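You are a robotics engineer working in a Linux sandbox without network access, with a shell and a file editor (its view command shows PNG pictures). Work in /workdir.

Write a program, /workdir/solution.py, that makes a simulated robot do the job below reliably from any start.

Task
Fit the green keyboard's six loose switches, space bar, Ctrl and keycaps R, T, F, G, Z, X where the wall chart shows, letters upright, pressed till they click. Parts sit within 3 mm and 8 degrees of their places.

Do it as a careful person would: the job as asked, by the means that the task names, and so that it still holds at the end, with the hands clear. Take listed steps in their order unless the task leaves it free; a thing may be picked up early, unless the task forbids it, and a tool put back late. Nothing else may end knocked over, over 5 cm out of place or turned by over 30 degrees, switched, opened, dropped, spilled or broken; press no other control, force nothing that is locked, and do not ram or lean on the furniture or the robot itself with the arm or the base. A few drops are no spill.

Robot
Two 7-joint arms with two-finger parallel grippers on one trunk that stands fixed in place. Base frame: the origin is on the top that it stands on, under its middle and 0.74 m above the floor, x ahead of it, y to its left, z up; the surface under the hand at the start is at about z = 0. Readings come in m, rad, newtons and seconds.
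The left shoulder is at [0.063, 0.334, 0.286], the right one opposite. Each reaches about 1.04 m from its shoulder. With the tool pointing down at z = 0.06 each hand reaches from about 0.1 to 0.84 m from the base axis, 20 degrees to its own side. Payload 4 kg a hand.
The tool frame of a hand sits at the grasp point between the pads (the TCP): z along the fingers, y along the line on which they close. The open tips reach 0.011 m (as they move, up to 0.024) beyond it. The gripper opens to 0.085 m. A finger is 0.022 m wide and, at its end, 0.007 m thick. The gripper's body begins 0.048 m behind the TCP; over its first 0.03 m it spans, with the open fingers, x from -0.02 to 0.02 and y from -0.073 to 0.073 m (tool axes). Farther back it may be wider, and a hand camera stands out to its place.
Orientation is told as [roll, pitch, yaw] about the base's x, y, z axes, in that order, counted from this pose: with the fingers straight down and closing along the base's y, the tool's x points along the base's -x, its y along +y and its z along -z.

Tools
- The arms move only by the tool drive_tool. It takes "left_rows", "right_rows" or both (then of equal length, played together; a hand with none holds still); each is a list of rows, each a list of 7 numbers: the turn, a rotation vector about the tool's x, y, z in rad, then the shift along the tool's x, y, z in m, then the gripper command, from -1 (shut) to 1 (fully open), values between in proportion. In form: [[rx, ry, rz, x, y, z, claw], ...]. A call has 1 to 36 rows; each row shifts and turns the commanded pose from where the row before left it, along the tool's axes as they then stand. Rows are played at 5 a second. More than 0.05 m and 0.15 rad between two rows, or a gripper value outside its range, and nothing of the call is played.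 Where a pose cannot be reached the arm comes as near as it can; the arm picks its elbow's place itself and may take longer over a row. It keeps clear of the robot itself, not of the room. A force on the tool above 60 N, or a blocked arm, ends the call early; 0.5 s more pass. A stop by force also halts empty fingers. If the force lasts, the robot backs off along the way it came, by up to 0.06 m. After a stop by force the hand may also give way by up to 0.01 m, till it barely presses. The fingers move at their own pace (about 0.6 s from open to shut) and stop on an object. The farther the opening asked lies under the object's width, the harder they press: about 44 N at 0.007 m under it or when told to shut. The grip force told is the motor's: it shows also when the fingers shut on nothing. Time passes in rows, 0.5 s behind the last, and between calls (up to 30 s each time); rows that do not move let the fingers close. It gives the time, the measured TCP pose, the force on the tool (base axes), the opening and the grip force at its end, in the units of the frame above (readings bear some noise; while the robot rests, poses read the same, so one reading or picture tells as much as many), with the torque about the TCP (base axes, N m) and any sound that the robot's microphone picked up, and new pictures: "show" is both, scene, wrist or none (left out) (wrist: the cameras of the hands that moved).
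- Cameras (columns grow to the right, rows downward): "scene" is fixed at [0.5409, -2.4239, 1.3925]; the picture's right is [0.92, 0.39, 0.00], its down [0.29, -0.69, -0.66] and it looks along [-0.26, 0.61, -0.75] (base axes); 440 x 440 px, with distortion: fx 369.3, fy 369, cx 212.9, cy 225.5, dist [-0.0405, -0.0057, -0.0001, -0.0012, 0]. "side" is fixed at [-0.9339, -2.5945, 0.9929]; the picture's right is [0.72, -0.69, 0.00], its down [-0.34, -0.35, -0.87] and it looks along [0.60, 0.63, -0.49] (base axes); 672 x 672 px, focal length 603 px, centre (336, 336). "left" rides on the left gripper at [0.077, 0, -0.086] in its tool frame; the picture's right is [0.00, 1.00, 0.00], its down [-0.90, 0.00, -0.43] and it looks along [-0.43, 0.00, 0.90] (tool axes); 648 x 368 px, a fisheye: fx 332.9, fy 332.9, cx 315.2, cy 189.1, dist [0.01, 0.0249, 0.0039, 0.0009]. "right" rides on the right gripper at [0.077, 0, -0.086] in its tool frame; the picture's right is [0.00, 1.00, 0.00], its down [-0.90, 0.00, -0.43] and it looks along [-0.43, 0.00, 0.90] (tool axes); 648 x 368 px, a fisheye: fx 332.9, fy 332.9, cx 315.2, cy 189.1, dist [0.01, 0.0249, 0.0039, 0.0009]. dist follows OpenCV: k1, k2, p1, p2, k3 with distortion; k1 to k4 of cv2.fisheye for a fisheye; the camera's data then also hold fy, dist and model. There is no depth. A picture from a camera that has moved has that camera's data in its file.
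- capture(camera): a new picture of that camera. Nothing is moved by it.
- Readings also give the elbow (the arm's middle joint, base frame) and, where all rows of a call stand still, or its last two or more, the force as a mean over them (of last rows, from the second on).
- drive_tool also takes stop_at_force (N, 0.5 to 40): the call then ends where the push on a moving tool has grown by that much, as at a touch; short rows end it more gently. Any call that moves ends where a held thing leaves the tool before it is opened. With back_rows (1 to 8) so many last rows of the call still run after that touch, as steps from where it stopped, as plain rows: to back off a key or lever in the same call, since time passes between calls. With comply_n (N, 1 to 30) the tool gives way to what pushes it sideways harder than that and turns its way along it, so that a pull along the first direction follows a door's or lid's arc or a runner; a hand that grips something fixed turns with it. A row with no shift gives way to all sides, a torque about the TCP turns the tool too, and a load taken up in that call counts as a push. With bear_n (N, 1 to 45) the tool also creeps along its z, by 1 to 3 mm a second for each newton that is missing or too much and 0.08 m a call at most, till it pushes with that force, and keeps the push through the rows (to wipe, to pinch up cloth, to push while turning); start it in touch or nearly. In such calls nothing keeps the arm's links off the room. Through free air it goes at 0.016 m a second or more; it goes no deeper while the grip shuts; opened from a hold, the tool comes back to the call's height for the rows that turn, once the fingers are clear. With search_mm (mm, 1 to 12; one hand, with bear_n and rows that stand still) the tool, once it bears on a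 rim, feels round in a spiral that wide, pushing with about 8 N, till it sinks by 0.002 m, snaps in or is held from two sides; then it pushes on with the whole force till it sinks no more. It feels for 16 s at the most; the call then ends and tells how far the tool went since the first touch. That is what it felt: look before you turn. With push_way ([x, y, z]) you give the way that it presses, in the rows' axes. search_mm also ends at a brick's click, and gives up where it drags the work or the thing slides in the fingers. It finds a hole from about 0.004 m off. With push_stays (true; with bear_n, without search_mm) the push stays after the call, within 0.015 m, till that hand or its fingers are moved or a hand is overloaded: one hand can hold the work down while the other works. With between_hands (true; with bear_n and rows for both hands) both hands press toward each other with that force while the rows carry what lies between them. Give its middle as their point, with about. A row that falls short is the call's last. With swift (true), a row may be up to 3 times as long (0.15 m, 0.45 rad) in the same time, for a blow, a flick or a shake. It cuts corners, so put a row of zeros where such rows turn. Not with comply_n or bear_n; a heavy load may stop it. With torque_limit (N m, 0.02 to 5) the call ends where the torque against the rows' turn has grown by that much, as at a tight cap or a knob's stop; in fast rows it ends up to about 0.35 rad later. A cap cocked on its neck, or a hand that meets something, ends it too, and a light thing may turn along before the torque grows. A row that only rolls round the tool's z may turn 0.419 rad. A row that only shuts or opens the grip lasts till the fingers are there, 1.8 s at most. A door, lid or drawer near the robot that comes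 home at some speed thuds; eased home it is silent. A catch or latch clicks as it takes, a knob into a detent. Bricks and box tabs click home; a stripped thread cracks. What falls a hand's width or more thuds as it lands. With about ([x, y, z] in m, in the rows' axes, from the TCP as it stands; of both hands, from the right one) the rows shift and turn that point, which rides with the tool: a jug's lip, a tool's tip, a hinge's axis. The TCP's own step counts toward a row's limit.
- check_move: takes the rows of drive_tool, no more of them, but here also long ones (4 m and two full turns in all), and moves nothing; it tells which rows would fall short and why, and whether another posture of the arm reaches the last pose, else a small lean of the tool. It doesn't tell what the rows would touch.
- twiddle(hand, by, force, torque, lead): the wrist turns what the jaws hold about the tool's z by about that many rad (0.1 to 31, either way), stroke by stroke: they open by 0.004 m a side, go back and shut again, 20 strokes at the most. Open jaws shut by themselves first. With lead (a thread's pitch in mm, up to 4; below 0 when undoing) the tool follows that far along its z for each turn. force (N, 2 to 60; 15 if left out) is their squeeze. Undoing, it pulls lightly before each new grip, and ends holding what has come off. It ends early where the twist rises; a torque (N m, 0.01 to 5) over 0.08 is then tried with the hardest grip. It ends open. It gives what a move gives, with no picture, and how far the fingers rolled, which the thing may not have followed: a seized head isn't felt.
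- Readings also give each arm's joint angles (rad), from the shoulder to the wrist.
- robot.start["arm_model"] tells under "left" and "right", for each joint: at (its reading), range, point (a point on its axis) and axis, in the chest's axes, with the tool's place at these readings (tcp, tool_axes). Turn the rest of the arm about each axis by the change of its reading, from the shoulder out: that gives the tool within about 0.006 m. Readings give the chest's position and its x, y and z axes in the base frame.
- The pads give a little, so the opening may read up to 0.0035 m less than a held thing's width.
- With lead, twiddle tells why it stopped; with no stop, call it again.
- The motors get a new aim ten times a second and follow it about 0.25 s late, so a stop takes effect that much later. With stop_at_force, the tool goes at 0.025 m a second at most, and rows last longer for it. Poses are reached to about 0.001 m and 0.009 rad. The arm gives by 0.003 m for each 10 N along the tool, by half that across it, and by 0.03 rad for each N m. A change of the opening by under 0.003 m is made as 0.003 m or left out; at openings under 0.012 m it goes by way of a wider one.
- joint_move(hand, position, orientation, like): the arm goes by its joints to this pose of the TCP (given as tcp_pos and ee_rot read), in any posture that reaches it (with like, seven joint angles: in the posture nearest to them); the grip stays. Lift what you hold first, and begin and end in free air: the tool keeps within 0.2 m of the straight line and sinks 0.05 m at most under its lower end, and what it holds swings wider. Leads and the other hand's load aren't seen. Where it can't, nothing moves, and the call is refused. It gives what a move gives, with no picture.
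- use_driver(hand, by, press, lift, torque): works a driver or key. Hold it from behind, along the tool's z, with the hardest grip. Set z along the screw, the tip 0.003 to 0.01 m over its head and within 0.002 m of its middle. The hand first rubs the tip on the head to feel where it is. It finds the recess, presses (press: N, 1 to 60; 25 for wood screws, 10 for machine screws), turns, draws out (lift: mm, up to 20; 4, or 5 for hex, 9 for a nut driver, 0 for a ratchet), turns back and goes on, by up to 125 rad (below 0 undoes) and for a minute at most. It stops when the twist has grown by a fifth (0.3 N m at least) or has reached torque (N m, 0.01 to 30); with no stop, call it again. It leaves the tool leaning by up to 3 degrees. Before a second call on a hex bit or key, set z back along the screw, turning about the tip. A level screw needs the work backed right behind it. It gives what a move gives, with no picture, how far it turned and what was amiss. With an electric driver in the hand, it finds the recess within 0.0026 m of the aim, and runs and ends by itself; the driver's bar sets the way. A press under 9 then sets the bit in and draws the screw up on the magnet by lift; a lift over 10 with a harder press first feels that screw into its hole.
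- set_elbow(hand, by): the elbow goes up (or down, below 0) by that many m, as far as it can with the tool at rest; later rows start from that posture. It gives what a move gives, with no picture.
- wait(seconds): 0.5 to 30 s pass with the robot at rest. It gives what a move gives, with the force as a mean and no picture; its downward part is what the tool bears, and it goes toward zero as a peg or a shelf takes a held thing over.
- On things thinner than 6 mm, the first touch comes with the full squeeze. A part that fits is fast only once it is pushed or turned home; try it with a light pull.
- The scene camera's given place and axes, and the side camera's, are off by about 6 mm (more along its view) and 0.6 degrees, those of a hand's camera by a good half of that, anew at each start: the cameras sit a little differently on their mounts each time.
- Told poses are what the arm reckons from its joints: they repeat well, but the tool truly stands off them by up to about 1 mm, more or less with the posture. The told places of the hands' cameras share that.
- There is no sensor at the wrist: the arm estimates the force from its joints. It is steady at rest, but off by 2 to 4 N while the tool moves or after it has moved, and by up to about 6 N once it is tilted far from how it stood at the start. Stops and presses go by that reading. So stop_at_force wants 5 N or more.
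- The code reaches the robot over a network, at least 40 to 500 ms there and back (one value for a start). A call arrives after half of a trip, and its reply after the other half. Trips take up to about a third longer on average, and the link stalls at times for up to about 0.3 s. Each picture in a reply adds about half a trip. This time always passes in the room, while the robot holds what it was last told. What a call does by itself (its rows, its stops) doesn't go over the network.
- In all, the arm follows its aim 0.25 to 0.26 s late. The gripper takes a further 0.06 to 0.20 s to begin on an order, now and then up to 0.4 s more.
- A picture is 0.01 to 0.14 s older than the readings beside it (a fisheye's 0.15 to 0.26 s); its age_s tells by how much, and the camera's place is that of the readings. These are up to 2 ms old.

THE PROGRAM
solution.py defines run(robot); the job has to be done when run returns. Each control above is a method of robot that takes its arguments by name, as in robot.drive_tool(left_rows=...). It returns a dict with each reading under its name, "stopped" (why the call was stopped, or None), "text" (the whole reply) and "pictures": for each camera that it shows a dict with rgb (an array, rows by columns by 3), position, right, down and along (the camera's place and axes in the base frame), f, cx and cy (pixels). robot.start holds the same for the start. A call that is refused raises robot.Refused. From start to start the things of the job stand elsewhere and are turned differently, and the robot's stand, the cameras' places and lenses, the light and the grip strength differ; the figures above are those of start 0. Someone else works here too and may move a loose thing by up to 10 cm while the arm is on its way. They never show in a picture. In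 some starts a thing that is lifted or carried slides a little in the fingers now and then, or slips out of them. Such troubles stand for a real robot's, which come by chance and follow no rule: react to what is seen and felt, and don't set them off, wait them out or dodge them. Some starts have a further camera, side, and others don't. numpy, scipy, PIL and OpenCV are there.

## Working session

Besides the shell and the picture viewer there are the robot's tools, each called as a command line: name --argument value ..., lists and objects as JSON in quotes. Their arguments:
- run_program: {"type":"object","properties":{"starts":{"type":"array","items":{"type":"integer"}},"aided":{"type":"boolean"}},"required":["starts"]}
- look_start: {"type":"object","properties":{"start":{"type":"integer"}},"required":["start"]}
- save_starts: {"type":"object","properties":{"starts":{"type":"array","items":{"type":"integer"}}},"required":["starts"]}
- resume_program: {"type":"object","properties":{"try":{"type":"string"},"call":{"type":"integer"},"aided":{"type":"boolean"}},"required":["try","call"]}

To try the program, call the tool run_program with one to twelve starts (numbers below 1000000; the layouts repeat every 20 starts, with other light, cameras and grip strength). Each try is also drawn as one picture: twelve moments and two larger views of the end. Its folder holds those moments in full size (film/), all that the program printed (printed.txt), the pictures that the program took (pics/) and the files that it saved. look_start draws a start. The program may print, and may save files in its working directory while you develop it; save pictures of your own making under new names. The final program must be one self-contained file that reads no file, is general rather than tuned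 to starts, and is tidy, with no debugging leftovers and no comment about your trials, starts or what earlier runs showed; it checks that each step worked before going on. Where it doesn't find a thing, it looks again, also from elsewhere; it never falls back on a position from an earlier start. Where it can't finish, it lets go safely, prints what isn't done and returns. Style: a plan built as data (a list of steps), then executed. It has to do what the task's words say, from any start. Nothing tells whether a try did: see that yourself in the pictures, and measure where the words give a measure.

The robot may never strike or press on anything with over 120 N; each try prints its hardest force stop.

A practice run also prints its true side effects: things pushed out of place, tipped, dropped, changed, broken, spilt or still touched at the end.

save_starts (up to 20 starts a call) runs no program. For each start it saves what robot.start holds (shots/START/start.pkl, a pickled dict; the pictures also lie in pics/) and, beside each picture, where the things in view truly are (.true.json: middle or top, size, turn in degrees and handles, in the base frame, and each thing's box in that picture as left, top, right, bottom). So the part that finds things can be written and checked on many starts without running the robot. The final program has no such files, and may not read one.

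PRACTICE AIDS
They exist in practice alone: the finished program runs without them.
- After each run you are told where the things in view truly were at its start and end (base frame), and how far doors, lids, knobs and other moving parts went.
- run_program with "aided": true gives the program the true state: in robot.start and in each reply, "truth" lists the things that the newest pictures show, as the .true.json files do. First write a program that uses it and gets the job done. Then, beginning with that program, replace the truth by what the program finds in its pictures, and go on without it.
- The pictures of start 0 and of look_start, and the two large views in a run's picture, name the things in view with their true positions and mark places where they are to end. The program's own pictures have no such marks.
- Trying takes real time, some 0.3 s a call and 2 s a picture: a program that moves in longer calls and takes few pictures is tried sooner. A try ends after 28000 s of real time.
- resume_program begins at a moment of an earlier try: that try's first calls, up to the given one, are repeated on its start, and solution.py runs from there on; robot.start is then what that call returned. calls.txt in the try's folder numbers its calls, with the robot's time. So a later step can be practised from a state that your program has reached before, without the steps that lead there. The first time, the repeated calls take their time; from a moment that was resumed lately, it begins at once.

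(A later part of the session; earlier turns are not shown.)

```bash
cd /workdir; cat src/c_parts.py src/e_strays.py
```

```text
# ---------------------------------------------------------------- loose parts

def arc(x, y, rx, ry, start, end):
    angles = np.radians(np.linspace(start, end, 16))
    return list(zip(x + rx * np.cos(angles), y + ry * np.sin(angles)))


# Strokes of the legends in mm from the middle of a keycap's top: to the right, upward.
LEGENDS = {
    "R": [[(-2.3, -2.1), (-2.3, 4.1), *arc(0.6, 2.55, 1.6, 1.55, 90, -90), (-2.3, 1.0)],
          [(0.3, 1.0), (2.3, -2.1)]],
    "T": [[(-2.9, 4.4), (2.7, 4.4)], [(-0.1, 4.4), (-0.1, -2.3)]],
    "F": [[(-2.0, -2.2), (-2.0, 4.3), (2.3, 4.3)], [(-2.0, 0.9), (2.1, 0.9)]],
    "G": [[*arc(-0.4, 1.1, 2.55, 2.75, 40, 310), (1.9, -0.7), (1.9, 0.75), (0.1, 0.75)]],
    "Z": [[(-2.6, 4.3), (2.1, 4.3), (-2.7, -2.0), (2.3, -2.0)]],
    "X": [[(-2.3, 4.4), (2.3, -2.0)], [(2.1, 4.4), (-2.5, -2.0)]],
    "Ctrl": [arc(-3.5, 0.1, 1.9, 2.2, 40, 320), [(0.0, 2.0), (0.0, -2.1), (0.9, -2.1)],
             [(-0.7, 1.0), (0.9, 1.0)], [(2.2, -2.2), (2.2, 1.0), (3.6, 1.0)], [(5.0, 2.7), (5.0, -2.2)]],
}
LETTERS = "RTFGZX"
COLOURS = ("red", "brown")
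SWITCH_COUNT = 6
TRAY_FLOOR = 4 * MM
LETTER_SCORE = 0.82


@dataclass(frozen=True)
class Shape:
    """A part's body: half sizes (away from the typist, along the row) at its top and its foot."""
    top: tuple
    foot: tuple
    depth: float                             # from top to foot
    height: float                            # from top to what it stands on
    grip: tuple = ()                         # least and most that the fingers reach down its side


SWITCH = Shape((HOUSING_HALF, HOUSING_HALF), (HOUSING_HALF, HOUSING_HALF), 4.2 * MM, 10.8 * MM, (2.6 * MM, 2.9 * MM))
KEYCAP = Shape((6.4 * MM, 6.4 * MM), (8.15 * MM, 8.15 * MM), 9.6 * MM, 9.6 * MM, (3.2 * MM, 4.2 * MM))
SHAPES = {**dict.fromkeys(COLOURS, SWITCH), **dict.fromkeys(LETTERS, KEYCAP),
          "Ctrl": replace(KEYCAP, top=(6.4 * MM, 8.8 * MM), foot=(8.15 * MM, 10.55 * MM), grip=(3 * MM, 6 * MM)),
          "Space": replace(KEYCAP, top=(6.4 * MM, 56.4 * MM), foot=(8.15 * MM, 58.15 * MM), grip=(3 * MM, 6 * MM)),
          "tray": Shape((39.2 * MM, 57 * MM), (36.2 * MM, 54 * MM), 18 * MM, 18 * MM)}


@dataclass
class Part:
    """A part as seen: the middle of its top, and the way that its legend's top points."""
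    kind: str
    top: np.ndarray
    yaw: float
    score: float = 1.0


def is_sure(part):
    return part.score >= {"Ctrl": 0.66, "Space": 0.5, "red": 0.5, "brown": 0.5}.get(part.kind, LETTER_SCORE)


def blueness(rgb):
    return np.log(rgb[..., 2] + 6) - np.log(rgb[..., 0] + 6)


def greenness(rgb):
    return -redness(rgb)


def paleness(rgb):
    return np.sqrt(0.5 * rgb[..., 1] + rgb[..., 2] + 4)


def unit_rows(rows):
    rows = rows - rows.mean(-1, keepdims=True)
    return rows / (np.linalg.norm(rows, axis=-1, keepdims=True) + 1e-9)


class Face:
    """The pattern on a part's top, to be matched at any place and turn."""

    STEP = 0.4 * MM
    YAWS = np.radians(np.arange(-180, 180, 6))

    def __init__(self, kind):
        size = 201                           # the drawing has ten pixels to the mm
        drawing = np.zeros((size, size), np.float32)
        if kind in LEGENDS:
            for stroke in LEGENDS[kind]:
                cv2.polylines(drawing, [np.int32(np.rint(np.array(stroke) * [10, -10])) + 100], False, 1, 11)
            drawing *= 1 if kind == "Ctrl" else -1
            self.radius = 6.8 * MM if kind == "Ctrl" else 6 * MM
        else:
            drawing[36:165, 36:165] = 1
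            cv2.circle(drawing, (100, 100), 20, 0.4, -1)
            self.radius = 9 * MM
        drawing = cv2.GaussianBlur(drawing, (0, 0), 4)
        grid = patch(np.zeros(3), 0, self.radius, self.radius, self.STEP)
        self.disc = np.linalg.norm(grid, axis=-1) <= self.radius
        self.points = grid[self.disc]

        def look(yaw):
            own = self.points @ spin(yaw)
            return ndimage.map_coordinates(drawing, 100 - own[:, :2].T / (0.1 * MM), order=1)

        self.upright = unit_rows(look(0))
        self.turned = unit_rows(np.array([look(yaw) for yaw in self.YAWS])).astype(np.float32)

    def search(self, view, point, reach, around=0.0, within=np.pi):
        """Best match near a point: (score, middle, yaw)."""
        grid = patch(point, 0, self.radius + reach, self.radius + reach, self.STEP)
        windows = np.lib.stride_tricks.sliding_window_view(paleness(view.sample(grid)), self.disc.shape)
        allowed = np.abs(wrap(self.YAWS - around)) <= within
        scores = unit_rows(windows[:, :, self.disc]) @ self.turned[allowed].T
        row, column, turn = np.unravel_index(scores.argmax(), scores.shape)
        half = len(self.disc) // 2
        return float(scores.max()), grid[row + half, column + half], self.YAWS[allowed][turn]

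    def polish(self, view, point, yaw):
        def misfit(x):
            points = point + [x[0] * MM, x[1] * MM, 0] + self.points @ spin(yaw + 0.2 * x[2]).T
            return unit_rows(paleness(view.sample(points[None]))[0].astype(float)) - self.upright

        def slopes(x):
            return np.column_stack([(misfit(x + d) - misfit(x - d)) / 0.3 for d in 0.15 * np.eye(3)])

        fit = least_squares(misfit, np.zeros(3), slopes, bounds=(-1, 1), max_nfev=8)
        return 1 - fit.cost, point + [fit.x[0] * MM, fit.x[1] * MM, 0], yaw + 0.2 * fit.x[2]


FACES = {kind: Face(kind) for kind in (*LEGENDS, "switch")}


def stem_tint(view, top):
    """How much redder the mark on a pale top is than the top, and how much darker in red."""
    around = np.median(view.sample(patch(top, 0, 5 * MM, 5 * MM, 0.5 * MM)), axis=(0, 1))
    mark = view.sample(patch(top + 2.5 * MM * UP, 0, 2.4 * MM, 2.4 * MM, 0.3 * MM)).reshape(-1, 3)
    change = np.log(mark + 4) - np.log(around + 4)
    tint = change[:, 0] - change[:, 1]
    reddest = tint >= np.percentile(tint, 80)
    return float(tint[reddest].mean()), float(-change[reddest, 0].mean())


def identify(view, point, faces, reach=3 * MM, around=0.0, within=np.pi):
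    """The part whose top matches best near a point."""
    found = {face: FACES[face].search(view, point, reach, around, within) for face in faces}
    kind = max(found, key=lambda face: found[face][0])
    score, top, yaw = FACES[kind].polish(view, *found[kind][1:])
    if kind == "switch":
        tint, darkening = stem_tint(view, top)
        kind = "red" if tint - darkening > 0.35 else "brown"
        score *= tint > 0.25 and -0.4 < darkening / tint < 2.6
    return Part(kind, top, float(yaw), float(score))


def fit_outline(view, part, feature, reaches, sides=(0, 1, 2, 3)):
    """Fit a part's pose to its silhouette; its score becomes the share of edge that agrees."""
    shape = SHAPES[part.kind]
    upper, outward = outline(*shape.top, 9)
    lower = outline(*shape.foot, 9)[0] - shape.depth * UP
    chosen = np.isin(np.arange(len(upper)) // 9, sides)
    top, yaw, score = part.top, part.yaw, 0.0
    for reach in reaches:
        eye = (view.place - top) @ spin(yaw)
        out = [((ring - eye) * outward).sum(1) / (eye[2] - ring[:, 2]) for ring in (upper, lower)]
        ring = np.where((out[0] > out[1])[:, None], upper, lower)
        points, normals = ring @ spin(yaw).T + top, outward @ spin(yaw).T
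        offsets, rise = find_edges(view, points, -normals, reach, feature)
        good = chosen & (rise > 0.15 * rise[chosen].max())
        good &= view.shows(points) | (part.kind != "tray")
        if good.sum() < 6:
            return Part(part.kind, top, yaw, 0.0)
        (dx, dy, turn, _), misfit = rigid_step(ring[good], outward[good], -offsets[good], 0.2 * MM)
        top, yaw = top + spin(yaw) @ [dx, dy, 0], yaw + turn
        score = np.sum(np.abs(misfit) < 0.6 * MM) / chosen.sum()
    return Part(part.kind, top, yaw, float(score))


def table_patch(view, z, step):
    """What a view shows of a level plane around it: points, colours, where seen."""
    height = view.place[2] - z
    middle = at_height(view.place + 0.4 * height * view.axes[:, 2], z)
    points = patch(middle, 0, 1.1 * height, 1.1 * height, step)
    return (points, *mosaic([view], points, 1.2))


def table_tints(views):
    """The table's colour, as the medians of blueness and greenness."""
    rgb = np.concatenate([view.rgb[view.free > 0] for view in views])
    return float(np.median(blueness(rgb))), float(np.median(greenness(rgb)))


def is_table(rgb, tints):
    return (blueness(rgb) < tints[0] + 0.2) & (np.abs(greenness(rgb) - tints[1]) < 0.25)


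def outlines(mask, points):
    """The least rectangle around each blob of a mask: middle, yaw (across it), width and length."""
    for contour in cv2.findContours(mask, cv2.RETR_EXTERNAL, cv2.CHAIN_APPROX_NONE)[0]:
        middle, size, angle = cv2.minAreaRect(np.float32(points[contour[:, 0, 1], contour[:, 0, 0], :2] / MM))
        yaw = np.radians(angle) + (np.pi / 2 if size[0] > size[1] else 0)
        yield np.multiply(middle, MM), yaw, min(size) * MM, max(size) * MM


def spot_small_parts(view, z, wanted, tints):
    """Switches and letter keycaps (pale tops with a dark mark) at the wanted points of a plane."""
    step = 0.7 * MM
    points, rgb, seen = table_patch(view, z, step)
    light = np.log(0.5 * rgb[..., 1] + rgb[..., 2] + 10)
    ring = np.hypot(*np.mgrid[-8:9, -8:9]) * step
    ring = ((ring > 4.2 * MM) & (ring < 5.6 * MM)).astype(np.float32)
    ring /= ring.sum()
    mark = cv2.filter2D(light, -1, ring) - cv2.GaussianBlur(light, (0, 0), 2 * MM / step)
    pale = cv2.filter2D(blueness(rgb), -1, ring) - tints[0]
    inside = cv2.erode(seen.astype(np.uint8), np.ones((17, 17), np.uint8)) > 0
    peaks = inside & (mark == ndimage.maximum_filter(mark, 11)) & (mark > 0.17) & (pale > 0.2) & (pale < 0.9)
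    parts = []
    for point in filter(wanted, points[peaks]):
        part = identify(view, point, LETTERS, 2.4 * MM)
        if part.score < LETTER_SCORE:
            part = identify(view, point, ["switch"])
        if is_sure(part):
            parts.append(part)
    return parts


def spot_green_parts(view, z, keyboard, tints):
    """The space bar and the Ctrl keycap, by their colour and size."""
    step = 0.7 * MM
    points, rgb, seen = table_patch(view, z - 3 * MM, step)
    green = cv2.GaussianBlur(greenness(rgb), (0, 0), 1.5) > tints[1] + 0.3
    green &= seen & np.any(np.abs(keyboard.to_own(points)[..., :2]) > RIM_OUTER + 4 * MM, -1)
    green = cv2.morphologyEx(green.astype(np.uint8), cv2.MORPH_CLOSE, np.ones((5, 5), np.uint8))
    green = cv2.morphologyEx(green, cv2.MORPH_OPEN, np.ones((5, 5), np.uint8))
    parts = []
    for middle, yaw, width, length in outlines(green, points):
        top = at_height(middle, z)
        if 11 < width / MM < 28 and 104 < length / MM < 130:
            parts.append(fit_outline(view, Part("Space", top, yaw), greenness, (4 * MM, 2 * MM, 1.5 * MM)))
        elif 11 < width / MM < 28 and 16 < length / MM < 32:
            parts.append(identify(view, top, ["Ctrl"], 4 * MM))
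    return [part for part in parts if is_sure(part)]


def find_tray(view, point):
    """The tray that a point lies in, by its rim against the table; None if there is none."""
    step, shape = 1.0 * MM, SHAPES["tray"]
    half = np.array(shape.top)
    beyond = (np.abs(patch(np.zeros(3), 0, half[1] + 4 * MM, half[0] + 4 * MM, step)[..., :2]) - half).max(-1)
    ring = np.float32(np.where(np.abs(beyond) < 3.5 * MM, -np.sign(beyond.round(6)), 0))
    best = (-np.inf,)
    for yaw in np.radians(np.arange(-90, 90, 3)):
        points = patch(at_height(point, shape.height), yaw, 2 * half[1], 2 * half[0], step)
        rgb, seen = mosaic([view], points)
        image = contrast(blueness(rgb), seen, 5, 0.12)
        _, score, _, (column, row) = cv2.minMaxLoc(cv2.matchTemplate(image, ring, cv2.TM_CCORR))
        if score > best[0]:
            best = (score, points[row + len(ring) // 2, column + ring.shape[1] // 2], yaw)
    tray = fit_outline(view, Part("tray", *best[1:]), blueness, (2.5 * MM, 1.5 * MM))
    rim, outward = (values @ spin(tray.yaw).T for values in outline(*half, 15))
    inside, outside = (tray.top + rim + side * 2.5 * MM * outward for side in (-1, 1))
    seen = view.shows(inside) & view.shows(outside)
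    inside, outside = (blueness(view.sample(points[None]))[0][seen] for points in (inside, outside))
    return tray if seen.mean() > 0.5 and np.mean(inside > outside + 0.08) > 0.96 - 0.22 * seen.mean() else None


def bare_spots(views, points, radius, tints):
    """Those points of a level grid that have nothing but the table within a radius."""
    rgb, seen = mosaic(views, points)
    bare = seen & is_table(cv2.GaussianBlur(rgb, (0, 0), 1), tints)
    room = cv2.distanceTransform(np.pad(np.uint8(bare), 1), cv2.DIST_L2, 5)[1:-1, 1:-1]
    return points[room * apart(points[0, 0], points[0, 1]) > radius]


def lump_on_table(view, point, tints):
    """The thing on the bare table that is nearest to a point: its outline, and the way to a pale side if it has one."""
    points = patch(at_height(point, 6 * MM), 0, 65 * MM, 65 * MM, 0.5 * MM)
    rgb, seen = mosaic([view], points)
    rgb = cv2.GaussianBlur(rgb, (0, 0), 1.5)
    dark = brightness(rgb) < np.median(brightness(rgb[seen])) - 0.8
    odd = seen & (~is_table(rgb, tints) | dark & (blueness(rgb) > tints[0]))
    odd = cv2.morphologyEx(np.uint8(odd), cv2.MORPH_CLOSE, np.ones((7, 7), np.uint8))
    odd = cv2.morphologyEx(odd, cv2.MORPH_OPEN, np.ones((5, 5), np.uint8))
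    lumps = [lump for lump in outlines(odd, points) if lump[2] > 7 * MM and apart(lump[0], point) < 0.04]
    if not lumps:
        raise Trouble("the part is not on the table where it was put")
    middle, yaw, width, length = min(lumps, key=lambda lump: apart(lump[0], point))
    inside = (odd > 0) & (np.linalg.norm(points[..., :2] - middle, axis=-1) < length)
    pale = paleness(rgb[inside])
    way = (pale - pale.mean()) @ points[inside]
    pale_side = np.arctan2(way[1], way[0]) if np.mean(pale > 1.35 * np.median(pale)) > 0.22 else None
    return at_height(middle, 6 * MM), yaw, length - width, pale_side


def shows_bevel(view, part):
    """Whether a keycap's face has its sloping sides around it; the underside bears the legend too, but is flat."""
    ring, outward = outline(*SHAPES[part.kind].top, 5)
    inner, outer = (brightness(view.sample(((ring + out * outward) @ spin(part.yaw).T + part.top).reshape(4, 5, 3)))
                    for out in (-0.9 * MM, 0.7 * MM))
    return np.abs((outer - inner).mean(1)).max() > 0.14


# ---------------------------------------------------------------- fallen parts

@dataclass
class Lump(Part):
    """Something that may be a part lying anyhow, with the half sizes of its outline."""
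    half: tuple = ()


def relief(views, middle, half_width, half_height):
    """Points on the edges that several views show around a place, each at the height at which they agree on it."""
    levels, coarse = np.arange(-3, 52, 1.5) * MM, patch(at_height(middle, 15 * MM), 0, half_width, half_height, 4.8 * MM)
    shades = [np.dstack([np.log(view.rgb.sum(-1) + 20), 1.3 * blueness(cv2.GaussianBlur(view.rgb, (0, 0), 1) + 4)])
              for view in views]
    inner = [cv2.erode(view.free, np.ones((9, 9), np.uint8)) for view in views]

    def enlarge(grid):
        return cv2.resize(np.float32(grid), None, fx=8, fy=8)[4:-4, 4:-4]

    def dot(a, b):
        return cv2.GaussianBlur(np.einsum("ijk,ijk->ij", a, b), (0, 0), 2)

    def slopes(k, points):
        pixels = enlarge(views[k].project(points))
        shade = cv2.GaussianBlur(cv2.remap(shades[k], pixels, None, cv2.INTER_LINEAR), (0, 0), 1)
        return (np.dstack([cv2.Sobel(shade, -1, x, 1 - x, scale=1 / 8) for x in (0, 1)]),
                cv2.remap(inner[k], pixels, None, cv2.INTER_NEAREST))

    cloud = []
    for k, view in enumerate(views):
        own, seen = slopes(k, coarse)
        beside = [j for j, other in enumerate(views) if j != k and apart(other.place, view.place) < 0.085]
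        energy, agreement = dot(own, own) + 3e-4, np.zeros((len(levels), *seen.shape), np.float32)
        for z, total in zip(levels, agreement):
            others = [slopes(j, view.on_level(coarse, z)) for j in beside]
            total += sum(2 * shown * dot(own, other) / (energy + dot(other, other)) for other, shown in others)
            total /= np.maximum(sum(shown for _, shown in others), 2)
        slope = np.linalg.norm(own, axis=-1)
        edge = (seen > 0) & (slope > 0.02) & (slope > 0.85 * ndimage.maximum_filter(slope, 5))
        agreement = agreement[:, edge]
        best, level = agreement.max(0), levels[agreement.argmax(0)]
        rival = np.where(np.abs(levels[:, None] - level) > 7 * MM, agreement, 0).max(0)
        cloud.append(view.on_level(enlarge(coarse)[edge], level[:, None])[(best > 0.64) & (best > rival + 0.06)])
    return np.concatenate(cloud)


def raised_marks(cloud, points, boxes):
    """The points of a cloud that cluster a little above the boxes, and the cells of a level grid that hold any."""
    height = cloud[:, 2] - ground(cloud, boxes, 3.5 * MM)
    cloud = cloud[(height > 4 * MM) & (height < 24 * MM)]
    cloud = cloud[KDTree(cloud).query_ball_point(cloud, 1.5 * MM, return_length=True) >= 7]
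    cells = (points[0, 0] - cloud)[:, :2] / MM
    return cloud, np.float32(np.histogram2d(*cells.T, [np.arange(size + 1) - 0.5 for size in points.shape[:2]])[0] > 0)


def colour_marks(views, points, boxes, tints):
    """Those cells of a level grid over the table that have another colour than it in every view."""
    shown = np.array([view.shows(points) for view in views])
    colours = np.array([cv2.GaussianBlur(view.sample(points), (0, 0), 1) for view in views])
    odd = np.maximum(blueness(colours) - tints[0], greenness(colours) - tints[1]) > 0.22
    odd = np.all(odd | ~shown, 0) & (shown.sum(0) >= 2) & (ground(points, boxes, 2 * MM) == 0)
    return cv2.morphologyEx(np.float32(odd), cv2.MORPH_OPEN, np.ones((5, 5), np.uint8))


def is_green(views, lump, tints):
    rgb, seen = mosaic(views, patch(lump.top, lump.yaw, lump.half[1], 3 * MM, MM))
    return seen.any() and np.median(greenness(rgb[seen])) > tints[1] + 0.2


def find_lumps(views, middle, kind, boxes, tints):
    """What several views show around a place that may be a fallen part of a kind."""
    def weigh(marks, kernels):
        return np.array([cv2.filter2D(marks, -1, np.float32(kernel), borderType=cv2.BORDER_CONSTANT)
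                         for kernel in kernels])

    points = patch(at_height(middle, 7 * MM), 0, 0.11, 0.085, MM)
    cloud, edges = raised_marks(relief(views, middle, 0.11, 0.085), points, boxes)
    colour = colour_marks(views, points, boxes, tints)
    edges *= (ground(points, boxes, 15 * MM) > 0) | (ndimage.maximum_filter(colour, 11) > 0)
    half, yaws = np.array((KEYCAP if kind in COLOURS else SHAPES[kind]).foot), np.radians(np.arange(0, 180, 4))
    grid = patch(0 * UP, 0, half[1] + 5 * MM, half[1] + 5 * MM, MM)
    beyond = np.array([(np.abs(grid @ spin(yaw))[..., :2] - half).max(-1) / MM + 0.5 for yaw in yaws])
    windows = [window / window.sum() for window in beyond[:None if kind == "Space" else 1] < 1]
    score = weigh(np.maximum(0.5 * colour, cv2.dilate(edges, np.ones((3, 3), np.uint8))), windows).max(0)
    score = cv2.GaussianBlur(score, (0, 0), 1.5)
    peaks = (score == ndimage.maximum_filter(score, 15)) & Box(middle, 0, (0.07, 0.095)).covers(points)
    if kind != "Space":                      # what goes on into the next window is something longer
        score = score - 0.8 * cv2.dilate(score, np.uint8(np.abs(np.hypot(*np.mgrid[-20:21, -20:21]) - 19) < 0.7))
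    rims = np.exp(-(beyond / 1.2) ** 2) + 0.35 * (beyond < -1) - 0.5 * ((beyond > 2) & (beyond < 4.5))
    fits = weigh(cv2.GaussianBlur(edges, (0, 0), 0.8), rims) + 0.4 * weigh(colour, np.clip(1 - beyond, 0, 1))
    lumps = []
    for row, column in np.argwhere(peaks & (score > 0.15)):
        near = np.linalg.norm(points - points[row, column], axis=-1) < 7 * MM
        turn, cell = np.unravel_index(fits[:, near].argmax(), (len(yaws), near.sum()))
        window = Box(points[near][cell], yaws[turn], half)
        heights = cloud[window.covers(cloud), 2]
        z = np.percentile(heights, 80) if len(heights) > 20 else ground(window.top, boxes) + KEYCAP.height
        lumps.append(Lump(kind, at_height(window.top, z), window.yaw, float(score[row, column]), half))
    return [lump for lump in lumps if kind != "Space" or is_green(views, lump, tints)]
```

```bash
cd /workdir; grep -n "def plan_drag" -A 45 src_ctx6/e_grasps.py; grep -n "def pick_up" -A 110 src_ctx6/f_job.py
```

```text
232:    def pick_up(self):
233-        arm, kind = self.arm, self.errand.kind
234-        part, view = self.find(kind)
235-        if not within_reach(part.top, bearing(part.top) - np.pi):
236-            self.fetch(part, view)
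237-            part, view = self.find(kind)
238-        self.note_way(part, view)
239-        boxes, square = self.surroundings(view, part.top)
240-        part.top = view.on_level(part.top, ground(part.top, boxes) + SHAPES[kind].height)
241-        if kind in COLOURS:
242-            part.yaw = square + wrap(part.yaw - square, np.pi / 2)
243-        poses = plan_grasp(part, self.grasp_yaws(part), boxes, square)
244-        yaw = poses[0].turn[0] - part.yaw
245-        self.errand.quarters.append(round(yaw / (np.pi / 2)) % 4)
246-        view = arm.look(arm.travel(part.top + 30 * MM * UP, poses[0].turn[0]))
247-        again = self.recognise(view, part, 3 * MM) if kind != "Space" else part
248-        if not again:
249-            raise Trouble(f"the {kind} is no longer where it was")
250-        height = self.touch(again.top)
251-        if abs(height - part.top[2]) > 1.9 * MM:
252-            note(' felt', mm(height - part.top[2]))  # dbg
253-            raise Trouble(f"the {kind} is not felt where it was seen")
254-        shift = (view.on_level(again.top, height) if kind != "Space" else at_height(part.top, height)) - part.top
255-        note(' pick', kind, 'seen-shift', mm(shift), 'turn', np.degrees(poses[0].turn - [part.yaw, 0, 0]).round(), 'clear', mm([pose.clearance(boxes) for pose in poses]))  # dbg
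256-        poses = [replace(pose, tip=pose.tip + shift, top=pose.top + shift) for pose in poses]
257-        self.take_over(part)
258-        self.close_on(poses)
259-        self.hold = Hold(kind, arm.axes.T @ (poses[-1].top - arm.tip), -yaw)
260-        arm.move(poses[-1].tip + 8 * MM * UP, step=4 * MM, rest=0)
261-
262-    def take_over(self, part):
263-        """From here on the part may be moved."""
264-        self.loose = [other for other in self.loose if other is not part]
265-        self.errand.place = part.top
266-
267-    def close_on(self, poses):
268-        """Go in through the poses of a grasp and squeeze; checks that the part is between the jaws."""
269-        arm, entry, grasp = self.arm, poses[0], poses[-1]
270-        start = entry.tip - (entry.top[2] - entry.tip[2] + 3 * MM) * attitude(*entry.turn)[:, 2]
271-        arm.move(start + 2 * MM * UP, rest=0)
272-        arm.set_jaws(entry.opening)
273-        arm.move(start + 2 * MM * UP, entry.turn, rest=2)
274-        arm.settle(start)
275-        clear = arm.lower_to(entry.tip)
276-        note('  in', mm(arm.axes.T @ (arm.tip - entry.tip)), arm.read("contact_force")[2])  # dbg
277-        if not clear:
278-            raise Trouble("something is in the fingers' way")
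279-        if arm.tip[2] > entry.tip[2] + 0.15 * MM:
280-            arm.ease()
281-            note('  eased', mm(arm.axes.T @ (arm.tip - entry.tip)), arm.read("contact_force")[2])  # dbg
282-        arm.jaws(entry.opening - 3 * MM, 2)
283-        if grasp is not entry:
284-            self.draw_clear(entry, grasp)
285-        arm.jaws(grasp.width - 3 * MM, 3)
286-        note('  shut', mm(arm.axes.T @ (arm.tip - grasp.tip)), mm(arm.opening), arm.read("grip_force"))  # dbg
287-        if abs(arm.opening - grasp.width) > 1.5 * MM or not arm.grips():
288-            raise Trouble("the jaws did not close on the part")
289-        self.taken_at, self.errand.lifted = grasp, True
290-        self.errand.left.append(grasp.top)
291-
292-    def draw_clear(self, entry, grasp):
293-        """Slide a caged part away from a wall, and let the fingers down its sides."""
294-        arm = self.arm
295-        over = at_height(grasp.tip, max(arm.aim[2] - arm.trim[2], entry.tip[2]))
296-        arm.move(over, [grasp.turn[0], *entry.turn[1:]], step=MM, rest=0)
297-        self.errand.place = grasp.top
298-        for _ in range(2):
299-            arm.move(over, grasp.turn, rest=0)
300-            reached = arm.lower_to(grasp.tip)
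301-            note('  in2', mm(arm.axes.T @ (arm.tip - grasp.tip)), arm.read("contact_force")[2], mm(arm.opening))  # dbg
302-            if reached:
303-                return
304-            arm.move(over, rest=0)
305-            arm.jaws(grasp.opening)          # the part may be wedged between the jaws
306-        raise Trouble("something is in the fingers' way")
307-
308-    # ------------------------------------------------------------ moving parts about on the table
309-
310-    def grab(self, grasp, height=SAFE_HEIGHT):
311-        """Take hold of something whose place and width are only roughly known, and lift it a little."""
312-        arm = self.arm
313-        arm.set_jaws(grasp.opening)
314-        above = at_height(grasp.tip, max(grasp.tip[2], grasp.top[2]) + 10 * MM)
315-        arm.play(arm.travel(above, grasp.turn, max(height, above[2])), 0)
316-        arm.settle(above, tolerance=0.6 * MM)
317-        arm.feel_down(grasp.tip[2])
318-        held = arm.squeeze()
319-        note('  grab', mm(arm.tip - grasp.tip), np.degrees(grasp.turn).round(), mm(grasp.opening), mm(arm.opening), held)  # dbg
320-        if not held:
321-            raise Trouble("the jaws closed on nothing")
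322-        self.taken_at, self.errand.lifted = replace(grasp, tip=arm.tip), True
323-        arm.move(arm.aim + 6 * MM * UP, step=4 * MM, rest=0)
324-
325-    def set_down(self, tip, turn, height=SAFE_HEIGHT):
326-        """Let what the jaws hold down until it rests; `tip` is as low as the fingertips may go."""
327-        arm = self.arm
328-        above = at_height(tip, min(height, tip[2] + 16 * MM))
329-        arm.play(arm.travel(above, turn, height), 0)
330-        arm.settle(above, tolerance=MM)
331-        arm.feel_down(tip[2])
332-        note('  down', mm(arm.tip - tip), arm.grips())  # dbg
333-        self.let_go(5 * MM)
334-
335-    def let_go(self, spare=4 * MM):
336-        self.errand.place, self.taken_at = self.arm.tip, None
337-        self.arm.jaws(self.arm.opening + spare)
338-        self.arm.move(self.arm.aim + 12 * MM * UP, step=5 * MM, rest=0)
339-
340-    def fetch(self, part, view):
341-        """Move a part from near the shoulder, where the hand has to lean, to where it can come straight down."""
342-        errand = self.errand
```

```bash
cd /workdir; cat t6.py; cat /tmp/p1.py; ls runs/029 | head -20; ls runs/025
```

```text
exec(open('/workdir/dev.py').read())
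import time
job=Job.__new__(Job)
for run in ('025_start100','025_start103','025_start107'):
    V,kb=cal(run) if 0 else (None,Keyboard()); x=np.load(f'runs/{run}/cal.npy'); kb.centre,kb.yaw=x[6:9],x[9]; O=[one(run,k) for k in (1,2,3,4)]
    job.keyboard=kb; job.tints=table_tints(O); job.trays=[]; job.note_parts(O); allp=list(job.loose)
    for part in allp:
        if part.kind in('Space','Ctrl'): continue
        v=min((v for v in O if v.shows(part.top)),key=lambda v:apart(v.place,part.top))
        if not job.tray_at(part.top): job.note_tray(v,part.top)
    gone=[]
    for part in sorted(allp,key=lambda p:LETTERS.find(p.kind)):
        if part.kind in('Space','Ctrl'): continue
        job.errand=Errand(part.kind,part.kind if part.kind in LETTERS else '0'); tr=job.tray_at(part.top); gone.append(part)
        boxes=[b for o in allp if not any(o is g for g in gone) and apart(o.top,part.top)<0.06 for b in part_box(o)]+tray_boxes(tr)
        part=replace(part,top=at_height(part.top,TRAY_FLOOR+SHAPES[part.kind].height))
        if part.kind in COLOURS: part.yaw=tr.yaw+wrap(part.yaw-tr.yaw,np.pi/2)
        t=time.time(); g=plan_grasp(part,job.grasp_yaws(part),boxes); s=f"{part.kind} {mm((part.top-tr.top)@spin(tr.yaw),0)[:2]} {np.degrees(part.yaw-tr.yaw):.0f} direct q{np.degrees(g.turn[0]-part.yaw):.0f} c{mm(g.clearance(boxes))} {mm((g.tip-part.top)@spin(g.turn[0]),0)}"
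        if g.clearance(boxes)<ENOUGH_ROOM:
            a,b,m=plan_drag(part,job.grasp_yaws(part),boxes,tr.yaw); w=plan_shift(m,b,job.grasp_yaws(m),boxes)
            s+=f" DRAG {np.degrees(a.turn-[part.yaw,0,0]).round()} off {mm((a.tip-part.top)@spin(a.turn[0]),0)} c{mm([a.clearance(boxes),b.clearance(boxes)])} way {mm(b.top-a.top,0)}"
            if w is not None:
                m=replace(m,top=m.top+w); g=plan_grasp(m,job.grasp_yaws(m),boxes); s+=f" shift {mm(w,0)} then q{np.degrees(g.turn[0]-m.yaw):.0f} c{mm(g.clearance(boxes))}"
            s+=f" {time.time()-t:.1f}s"
        print(s)
import re
def sub(path, old, new, count=1):
    s=open(path).read()
    assert s.count(old)>=1, (path, old[:60])
    assert count!=1 or s.count(old)==1, (path, 'many', old[:60])
    open(path,'w').write(s.replace(old,new))
def between(path, start, end, new):
    s=open(path).read(); a=s.index(start); b=s.index(end,a) if end else len(s)
    open(path,'w').write(s[:a]+new+s[b:])ls: cannot access 'runs/029': No such file or directory
ls: cannot access 'runs/025': No such file or directory
```

```bash
cd /workdir; grep -n "def rolled_grasp" -A 60 src_ctx6/*.py | cut -d- -f3- | head -90; grep -n "def ease" -A 14 src_ctx6/a_core.py; python t6.py
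```

```text
src_ctx6/e_grasps.py:86:def rolled_grasp(part, yaw, roll, depth, offset):
    """A grasp from above with the higher finger `depth` down the part's side."""
    width, axes = width_across(part, yaw), attitude(yaw, 0, roll)
    rise = width * abs(np.sin(roll))
    slant = (depth + rise) * np.tan(roll)
    tip = part.top + axes @ [offset, -slant / 2, depth + rise / 2]
    opening = width * np.cos(roll) + abs(slant) + 2 * JAW_PLAY
    return Grasp(tip, np.array([yaw, 0, roll]), part.top, width, opening)


def plan_grasp(part, yaws, boxes, square):
    """The poses of the way in, the last being the one to squeeze at; each yaw comes with a cost.

    A part too near a wall is first caged by its top edges and drawn clear, turning to the yaw `square`.
    """
    shallowest, deepest = SHAPES[part.kind].grip
    turn = wrap(square - part.yaw, np.pi / 2)

    def room(grasp):
        return min(grasp.clearance(boxes), 1.2 * MM) / MM

    options = []
    for (yaw, yaw_cost), offset in product(yaws, np.array([0, 2.5, -2.5, 5, -5]) * MM):
        cost = yaw_cost + 0.15 * abs(offset) / MM
        for depth in (shallowest, deepest):
            grasp = rolled_grasp(part, yaw, 0.0, depth, offset)
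            options.append((4 * room(grasp) + 0.8 * depth / MM - cost, [grasp]))
        for side in (-1, 1):
            entry = max((rolled_grasp(part, yaw, side * roll, CAGE_DEPTH, offset) for roll in (0, 0.07, 0.12, 0.17)),
                        key=room)
            for way in np.arange(4, 13, 2) * MM:
                moved = replace(part, top=part.top - side * way * spin(yaw + turn)[:, 1], yaw=part.yaw + turn)
                grasp = rolled_grasp(moved, yaw + turn, 0.0, deepest, offset)
                merit = 2 * room(entry) + 2 * min(room(entry), 0) + 2 * room(grasp) + 2 * min(room(grasp), 0)
                options.append((merit + 0.8 * deepest / MM - cost - 2.5 - 0.05 * way / MM, [entry, grasp]))
    return max(options, key=lambda option: option[0])[1]


def leaned_tip(point, yaw, lean):
    """Where the fingertips go to take a part off the table with the hand leaning about the closing line."""
    side = np.sign(lean)
    corner = at_height(point, 1.8 * MM) + side * 4 * MM * spin(yaw)[:, 0]
    return corner + side * PAD_HALF * attitude(yaw, lean)[:, 0]


def plan_fetch(part, least_lean):
    """The least leaning grasp that the arm can reach on a part near its shoulder."""
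    quarters = (1, 3) if part.kind == "Space" else range(4)
    yaws = [wrap(part.yaw + quarter * np.pi / 2) - turns for quarter in quarters for turns in (0, 2 * np.pi)]
    for lean, yaw in product(sorted(np.linspace(*LEANS, 28), key=abs), yaws):
        tip, turn, width = leaned_tip(part.top, yaw, lean), np.array([yaw, lean, 0]), width_across(part, yaw)
        if least_lean < abs(lean) and within_reach(tip, turn):
            return Grasp(tip, turn, part.top, width, width + 12 * MM)
    raise Trouble(f"the {part.kind} is out of reach")


def plan_salvage(part, boxes, yaws):
    """A wide grasp from above on a part that lies anyhow, as deep as its surroundings allow."""
    width = 2 * SHAPES[part.kind].foot[0]
    options = []
    for (yaw, cost), spare, offset in product(yaws, np.array([8, 12, 18]) * MM, np.arange(-9, 10, 3) * MM):
241:    def ease(self):
242-        """Rise in small steps until the fingers bear on nothing."""
243-        pressed = self.tip[2]
244-        for _ in range(8):
245-            self.move(self.aim - self.trim + 0.5 * MM * UP)
246-            if self.tip[2] > pressed + 0.25 * MM:
247-                break
248-
249-    def feel_down(self, lowest):
250-        """From rest in free air, go down in small steps until the fingertips stop following."""
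251-        lag = self.tip[2] - self.aim[2]
252-        for _ in range(20):
253-            if self.tip[2] < lowest + 0.4 * MM:
254-                break
255-            self.move(self.aim - self.trim - min(self.tip[2] - lowest, 1.8 * MM) * UP)
loose Ctrl red red red F T brown red brown X R Z Space G
red [-18.  -4.] -15 direct q0 c1.8 [ 0.  0. -3.]
red [-17.  30.] -38 direct q0 c1.5 [ 5.  0. -3.]
red [-17. -36.] -6 direct q0 c0.9 [ 0.  0. -3.]
brown [14. -2.] 8 direct q0 c4.6 [ 0.  0. -3.]
red [16. 28.] 12 direct q0 c2.8 [ 0.  0. -3.]
brown [ 14. -37.] 6 direct q-90 c0.9 [ 0.  0. -3.]
R [-18.  35.] 22 direct q-0 c-0.9 [-2.  0. -3.] DRAG [-90.   0.  -4.] off [ 8. -0. -2.] c[1.3 2. ] way [ 5. -0.  0.] shift [ 1. -7.  0.] then q0 c2.1 0.7s
T [-18.  -0.] -3 direct q0 c2.1 [ 0.  0. -4.]
F [-18. -32.] 18 direct q0 c-0.9 [ 0.  0. -3.] DRAG [ 0.  0. -4.] off [ 3. -0. -2.] c[1.3 2.9] way [0. 3. 0.] shift [0. 2. 0.] then q0 c3.6 0.7s
G [17. 35.] 10 direct q0 c-0.9 [ 0.  0. -3.] DRAG [0. 0. 4.] off [-10.   0.  -2.] c[1.3 2.1] way [-0. -5.  0.] shift [-8.  1.  0.] then q0 c0.8 0.5s
Z [19.  1.] 18 direct q-0 c2.4 [-3.  0. -4.]
X [ 17. -35.] 10 direct q-0 c-0.9 [ 0.  0. -3.] DRAG [-90.   0.   4.] off [-8.  0. -2.] c[1.3 2.6] way [-5.  0.  0.] shift [-2.  0.  0.] then q-90 c3.3 0.4s
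loose Space red red red Ctrl F T brown brown red R X Z G
red [-18.  -3.] -11 direct q-0 c3.1 [ 0.  0. -3.]
red [-18.  32.] -35 direct q-0 c1.0 [ 5. -0. -3.]
red [-17. -35.] -0 direct q-0 c0.9 [ 0.  0. -3.]
brown [14.  1.] 11 direct q-0 c4.6 [ 0.  0. -3.]
brown [ 15. -36.] 9 direct q-0 c0.9 [ 0.  0. -3.]
red [15. 31.] 15 direct q-0 c0.9 [ 0.  0. -3.]
R [-19.  35.] 22 direct q-0 c-1.4 [ 0.  0. -3.] DRAG [-90.   0.  -0.] off [10.  0. -2.] c[0.5 2.1] way [7. 0. 0.] shift [ 0. -7.  0.] then q-0 c2.1 0.6s
T [-20.  -0.] -7 direct q0 c2.1 [ 0.  0. -4.]
F [-20. -32.] 18 direct q0 c-0.9 [ 0.  0. -3.] DRAG [ 0.  0. -4.] off [ 3. -0. -2.] c[1.3 2.9] way [-0.  3.  0.] shift [-0.  2.  0.] then q-0 c3.6 0.6s
G [16. 35.] -10 direct q-0 c-0.9 [ 0.  0. -3.] DRAG [-90.   0.   4.] off [-0.  0. -2.] c[1.3 2. ] way [-3. -0.  0.] shift [-3. -0.  0.] then q-90 c3.7 0.5s
Z [17.  1.] 15 direct q-0 c2.7 [ 0.  0. -4.]
X [ 15. -36.] 9 direct q-0 c-0.9 [ 0.  0. -3.] DRAG [-90.   0.   4.] off [ 0.  0. -2.] c[1.3 2.7] way [-3. -0.  0.] shift [-2. -0.  0.] then q-90 c3.4 0.4s
loose Space F Ctrl red red T red R X red brown brown Z G
red [-18.  32.] -35 direct q-0 c0.9 [ 2. -0. -3.]
red [-18.  -3.] -12 direct q0 c2.8 [ 0.  0. -3.]
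red [-17. -35.] -2 direct q-0 c0.9 [ 0.  0. -3.]
red [15. 31.] 12 direct q-0 c0.9 [ 0.  0. -3.]
brown [14.  1.] 10 direct q0 c7.5 [ 0.  0. -3.]
brown [ 15. -35.] 8 direct q-0 c0.9 [ 0.  0. -3.]
R [-19.  35.] 22 direct q-0 c-1.5 [ 0.  0. -3.] DRAG [-90.   0.  -0.] off [10.  0. -2.] c[0.5 2.2] way [ 7. -0.  0.] shift [-0. -7.  0.] then q-0 c2.1 0.6s
T [-20.  -0.] -5 direct q0 c2.1 [ 0.  0. -4.]
F [-20. -32.] 18 direct q0 c-0.9 [ 0.  0. -3.] DRAG [ 0.  0. -4.] off [ 3. -0. -2.] c[1.2 2.9] way [0. 3. 0.] shift [0. 2. 0.] then q-0 c3.6 0.6s
G [15. 35.] -6 direct q0 c-0.9 [ 0.  0. -3.] DRAG [-90.   0.   4.] off [ 0.  0. -2.] c[1.3 2.1] way [-3.  0.  0.] shift [-3.  0.  0.] then q-90 c3.8 0.5s
Z [17.  1.] 16 direct q-0 c2.7 [ 0.  0. -4.]
X [ 15. -36.] 11 direct q-0 c-0.9 [ 0.  0. -3.] DRAG [-90.   0.   4.] off [-0.  0. -2.] c[1.3 2.7] way [-3.  0.  0.] shift [-2.  0.  0.] then q-90 c3.4 0.5s
```

```bash
cd /workdir; grep -h -A3 " pick [RTFGZX] " runs/025_start10[0-3]/log.txt | cut -c1-170 | head -80; grep -h "TROUBLE" runs/025_*/log.txt | cut -c1-120
```

```text
#79  pick R seen-shift [ 0.   0.  -0.2] turn [-90.   0.   0.] clear [-0.2  1.3]
#79   in [ 0.5  0.3 -0.2] 0.0
#79   in2 [ 1.4  0.7 -1.6] 4.6 17.1
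#79 TROUBLE something is in the fingers' way [390.8 216.5  10.8] 
--
#82  pick R seen-shift [-0.2 -0.1 -0.3] turn [0. 0. 4.] clear [1.3 1.5]
#82   in [ 0.2  0.  -0.1] -0.4
#82   in2 [-0.1  0.5  0.4] -1.3 16.8
#82   shut [-0.2  0.6  0.3] 16.1 17.8
--
#88  pick T seen-shift [-0.4 -0.1 -0.2] turn [-0.  0.  0.] clear [2.1]
#88   in [-0.4 -0.1  0.5] -1.0
#88   shut [-0.4 -0.1  0.4] 16.1 19.0
#89   kb 0.35 [ 0.3 -1.2]
--
#94  pick F seen-shift [ 0.4 -0.1 -0.4] turn [-0.  0. -4.] clear [1.3 2.6]
#94   in [-0.   0.3  0.6] -1.6
#94   in2 [-0.  -0.1  1. ] -2.5 16.8
#94   shut [-0.   0.   0.8] 16.1 18.0
--
#100  pick G seen-shift [-0.3 -0.4 -0.4] turn [-0.  0.  4.] clear [1.3 1.3]
#100   in [ 0.1 -0.5  0.3] -1.1
#100   in2 [-0.4  0.7 -1.5] 3.6 17.5
#100 TROUBLE something is in the fingers' way [421.3 214.   10.5] 
--
#103  pick G seen-shift [ 0.8 -0.  -0.2] turn [-90.   0.   4.] clear [1.3 1.3]
#103   in [-0.4 -0.1  0.5] -1.0
#103   in2 [-0.7  0.2  0.5] -1.5 17.1
#103   shut [-0.7  0.2  0.5] 16.1 17.7
--
#112  pick Z seen-shift [-0.  -0.8 -0.2] turn [0. 0. 0.] clear [2.3]
#112   in [-0.6  0.2  0.1] -0.9
#112   shut [-0.7  0.2  0.2] 16.1 18.2
#113   kb 0.3 [-0.6 -0.3]
--
#118  pick X seen-shift [ 0.4  0.2 -0.4] turn [-90.   0.   4.] clear [1.3 2.1]
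#118   in [ 0.4 -0.3  0.6] -1.2
#118   in2 [-0.1  0.3  0.6] -1.8 16.8
#118   shut [-0.   0.2  0.6] 16.1 17.1
--
#76  pick R seen-shift [ 0.4 -0.1 -0.5] turn [-90.   0.   0.] clear [0.1 1.4]
#76   in [ 0.6 -0.1 -0.4] 4.6
#76   in2 [ 0.1 -0.6  1.5] -0.1 17.2
#76   shut [ 0.3 -0.4  1.1] 16.0 17.5
--
#84  pick T seen-shift [ 0.2  0.3 -0.4] turn [-0.  0.  0.] clear [2.1]
#84   in [-0.1 -0.6  0.7] 0.3
#84   shut [-0.1 -0.3 -0.5] 16.0 17.6
#85   kb 0.33 [0.2 0.1]
--
#90  pick F seen-shift [ 0.5 -0.  -0.5] turn [ 0.  0. -4.] clear [1.3 2.6]
#90   in [-0.3 -0.1  0.4] 0.9
#90   in2 [-0.3 -0.5  1.1] -0.5 16.8
#90   shut [-0.4 -0.6  1.1] 16.0 17.1
--
#96  pick G seen-shift [-0.  -0.3 -0.3] turn [-0.  0.  4.] clear [1.3 0.9]
#96   in [-0.2 -0.4  0.7] -0.9
#96   in2 [-0.  -0.4  0.2] -0.4 16.8
#96   shut [-0.  -0.4  0. ] 16.0 17.7
--
#105  pick Z seen-shift [ 0.2  0.  -0.3] turn [-0.  0.  0.] clear [1.7]
#105   in [ 0.3 -0.5  0.9] 0.1
#105   shut [ 0.3 -0.5  0.9] 16.0 17.7
#106   kb 0.3 [ 0.4 -0.4]
--
#111  pick X seen-shift [ 0.2  0.3 -0.6] turn [-90.   0.   4.] clear [1.3 2. ]
#111   in [-0.  -0.9  0. ] 0.6
#111   in2 [0.1 0.1 0.3] -0.4 16.8
#111   shut [0.1 0.1 0.3] 16.0 17.9
--
#70  pick R seen-shift [-0.2 -0.1 -0.2] turn [-90.   0.   0.] clear [-0.1  1.2]
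#70   in [-0.  -0.2 -0.2] 2.3
#70   in2 [-0.1 -0.  -0. ] 0.5 16.8
#70   shut [ 0.2 -0.  -0.4] 16.0 17.5
--
#77  pick T seen-shift [-0.  -0.2 -0.5] turn [0. 0. 0.] clear [2.1]
#77   in [ 0.1 -0.2  0.4] 0.4
#77   shut [-0.1 -0.5 -0.1] 16.0 17.6
#78   kb 0.33 [-0.   0.1]
--
#79 TROUBLE something is in the fingers' way [390.8 216.5  10.8] 
#100 TROUBLE something is in the fingers' way [421.3 214.   10.5] 
#57 TROUBLE the Ctrl is not felt where it was seen [ 273.3 -164.6    6.5] 
#20 TROUBLE the red is not felt where it was seen [383.4 -20.   12.8] 
#88 TROUBLE something is in the fingers' way [366.2 179.2  11.3] 
#67 TROUBLE something is in the fingers' way [389.  142.   10.8] 
#71 TROUBLE something is in the fingers' way [332.7 181.7  10.9] 
#74 TROUBLE something is in the fingers' way [332.9 177.4  11.8] 
#77 TROUBLE something is in the fingers' way [331.3 167.8  11.9] 
#80 TROUBLE the jaws closed on nothing [330.6 166.1  13.9] 
#69 TROUBLE something is in the fingers' way [345.4 250.2  10.3] 
#65 TROUBLE something is in the fingers' way [391.8 175.5  11.2] 
#68 TROUBLE something is in the fingers' way [345.3 255.   11.2] 
```

```bash
cd /workdir; for k in Ctrl Space red brown T; do echo $k; grep -h -A1 " pick $k " runs/029_*/log.txt | grep -E " in \[|felt" | sed 's/.* in \[\([^]]*\)\].*/\1/' | awk '{printf "%s ", $NF}'; echo; done; grep -B3 -A8 "felt" runs/029_start163/log.txt | cut -c1-200 | head -40; grep -B3 -A3 " felt \[\| felt -" runs/025_*/log.txt | cut -c1-200
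```

```text
Ctrl
-0.5 -0.4 -0.3 -0.6 -0.6 -0.5 -0.4 -0.4 -2.4 -0.3 -0.2 -0.2 -0.4 
Space
-0.6 -0.4 -0.4 -0.8 -0.8 -0.6 -0.6 -0.5 -0. -0.5 -0.3 -0.4 
red
-0.7 -0.7 -0.8 -1. -0.2 -0.1 -0.1 -0.4 -0.2 0. -0.2 -0.1 -0.6 -0.9 -0.7 -1.1 -0.2 -0.4 -0.4 -0.3 -0.5 -0.8 -0.7 -1. -0. -0.3 -0.1 -0.2 0. -0.2 0. -1.4 -0.1 -0.1 0. -0.3 -0.2 -0.2 0.1 -0.1 -0.5 -0.3 -0.2 -0.1 -0.2 -0.3 -0.4 0.1 -0. -0.2 -0.1 0.1 
brown
-0.6 -0.8 -0.3 -0.4 -0.3 -0.4 -0.9 -0.7 -0.4 -0.3 -1.6 -0.2 -0.3 -0.1 -0.2 0. -0.1 -0. -0.2 -0.4 -0.4 -0.4 -0.5 -0. 0.1 
T
-1.2 -0.5 -0.5 -1.2 -0.6 -0.8 -0.3 -0.2 -0.2 -0.6 -0.3 -0.1 
#56 == Ctrl Ctrl 0 634.4
#57  seen Ctrl ('Ctrl', 0.9)
#57  pick Ctrl turn -90.0 clear 4.3 [ 0.  0. -6.]
#58  felt -2.4
#58 TROUBLE the Ctrl is not felt where it was seen [ 355.8 -192.2    7.2] 
#58 == Ctrl Ctrl 1 654.5
#64  lumps [ 355. -192.   10.] [] []
#71  lumps [ 475. -192.   10.] [] []
#77  lumps [ 235. -192.   10.] [([274.0, -201.0, 9.0], 0.61)] []
#78   upright? [ 274.4 -200.7    9.6] ('Ctrl', 0.92) []
#79  seen Ctrl ('Ctrl', 0.91)
#81  fetch [ 273.9 -200.     9.6] [-132.  -12.    0.] [ 344. -186.    0.]
#81   grab [-0.5  0.4 -0.2] [-132.  -12.    0.] 33.1 20.9 True
runs/025_start101/log.txt-#53   press heard: snap [(16.5, 6.7), (16.3, 14.6), (16.3, 16.8), (16.2, 21.1), (15.3, 23.8)]
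runs/025_start101/log.txt-#53 == Ctrl Ctrl 0 492.7
runs/025_start101/log.txt-#54  seen Ctrl ('Ctrl', 0.91)
runs/025_start101/log.txt:#57  felt -3.1
runs/025_start101/log.txt-#57 TROUBLE the Ctrl is not felt where it was seen [ 273.3 -164.6    6.5] 
runs/025_start101/log.txt-#57 == Ctrl Ctrl 1 512.0
runs/025_start101/log.txt-#58  seen Ctrl None
--
runs/025_start104/log.txt-#16   press heard: clickheard: snap [(6.4, 6.6), (6.0, 12.6), (5.3, 16.4)]
runs/025_start104/log.txt-#16 == red - 0 124.0
runs/025_start104/log.txt-#17  seen red ('red', 0.89)
runs/025_start104/log.txt:#20  felt -2.0
runs/025_start104/log.txt-#20 TROUBLE the red is not felt where it was seen [383.4 -20.   12.8] 
runs/025_start104/log.txt-#20 == red - 1 142.4
runs/025_start104/log.txt-#21  seen red ('red', 0.89)
```

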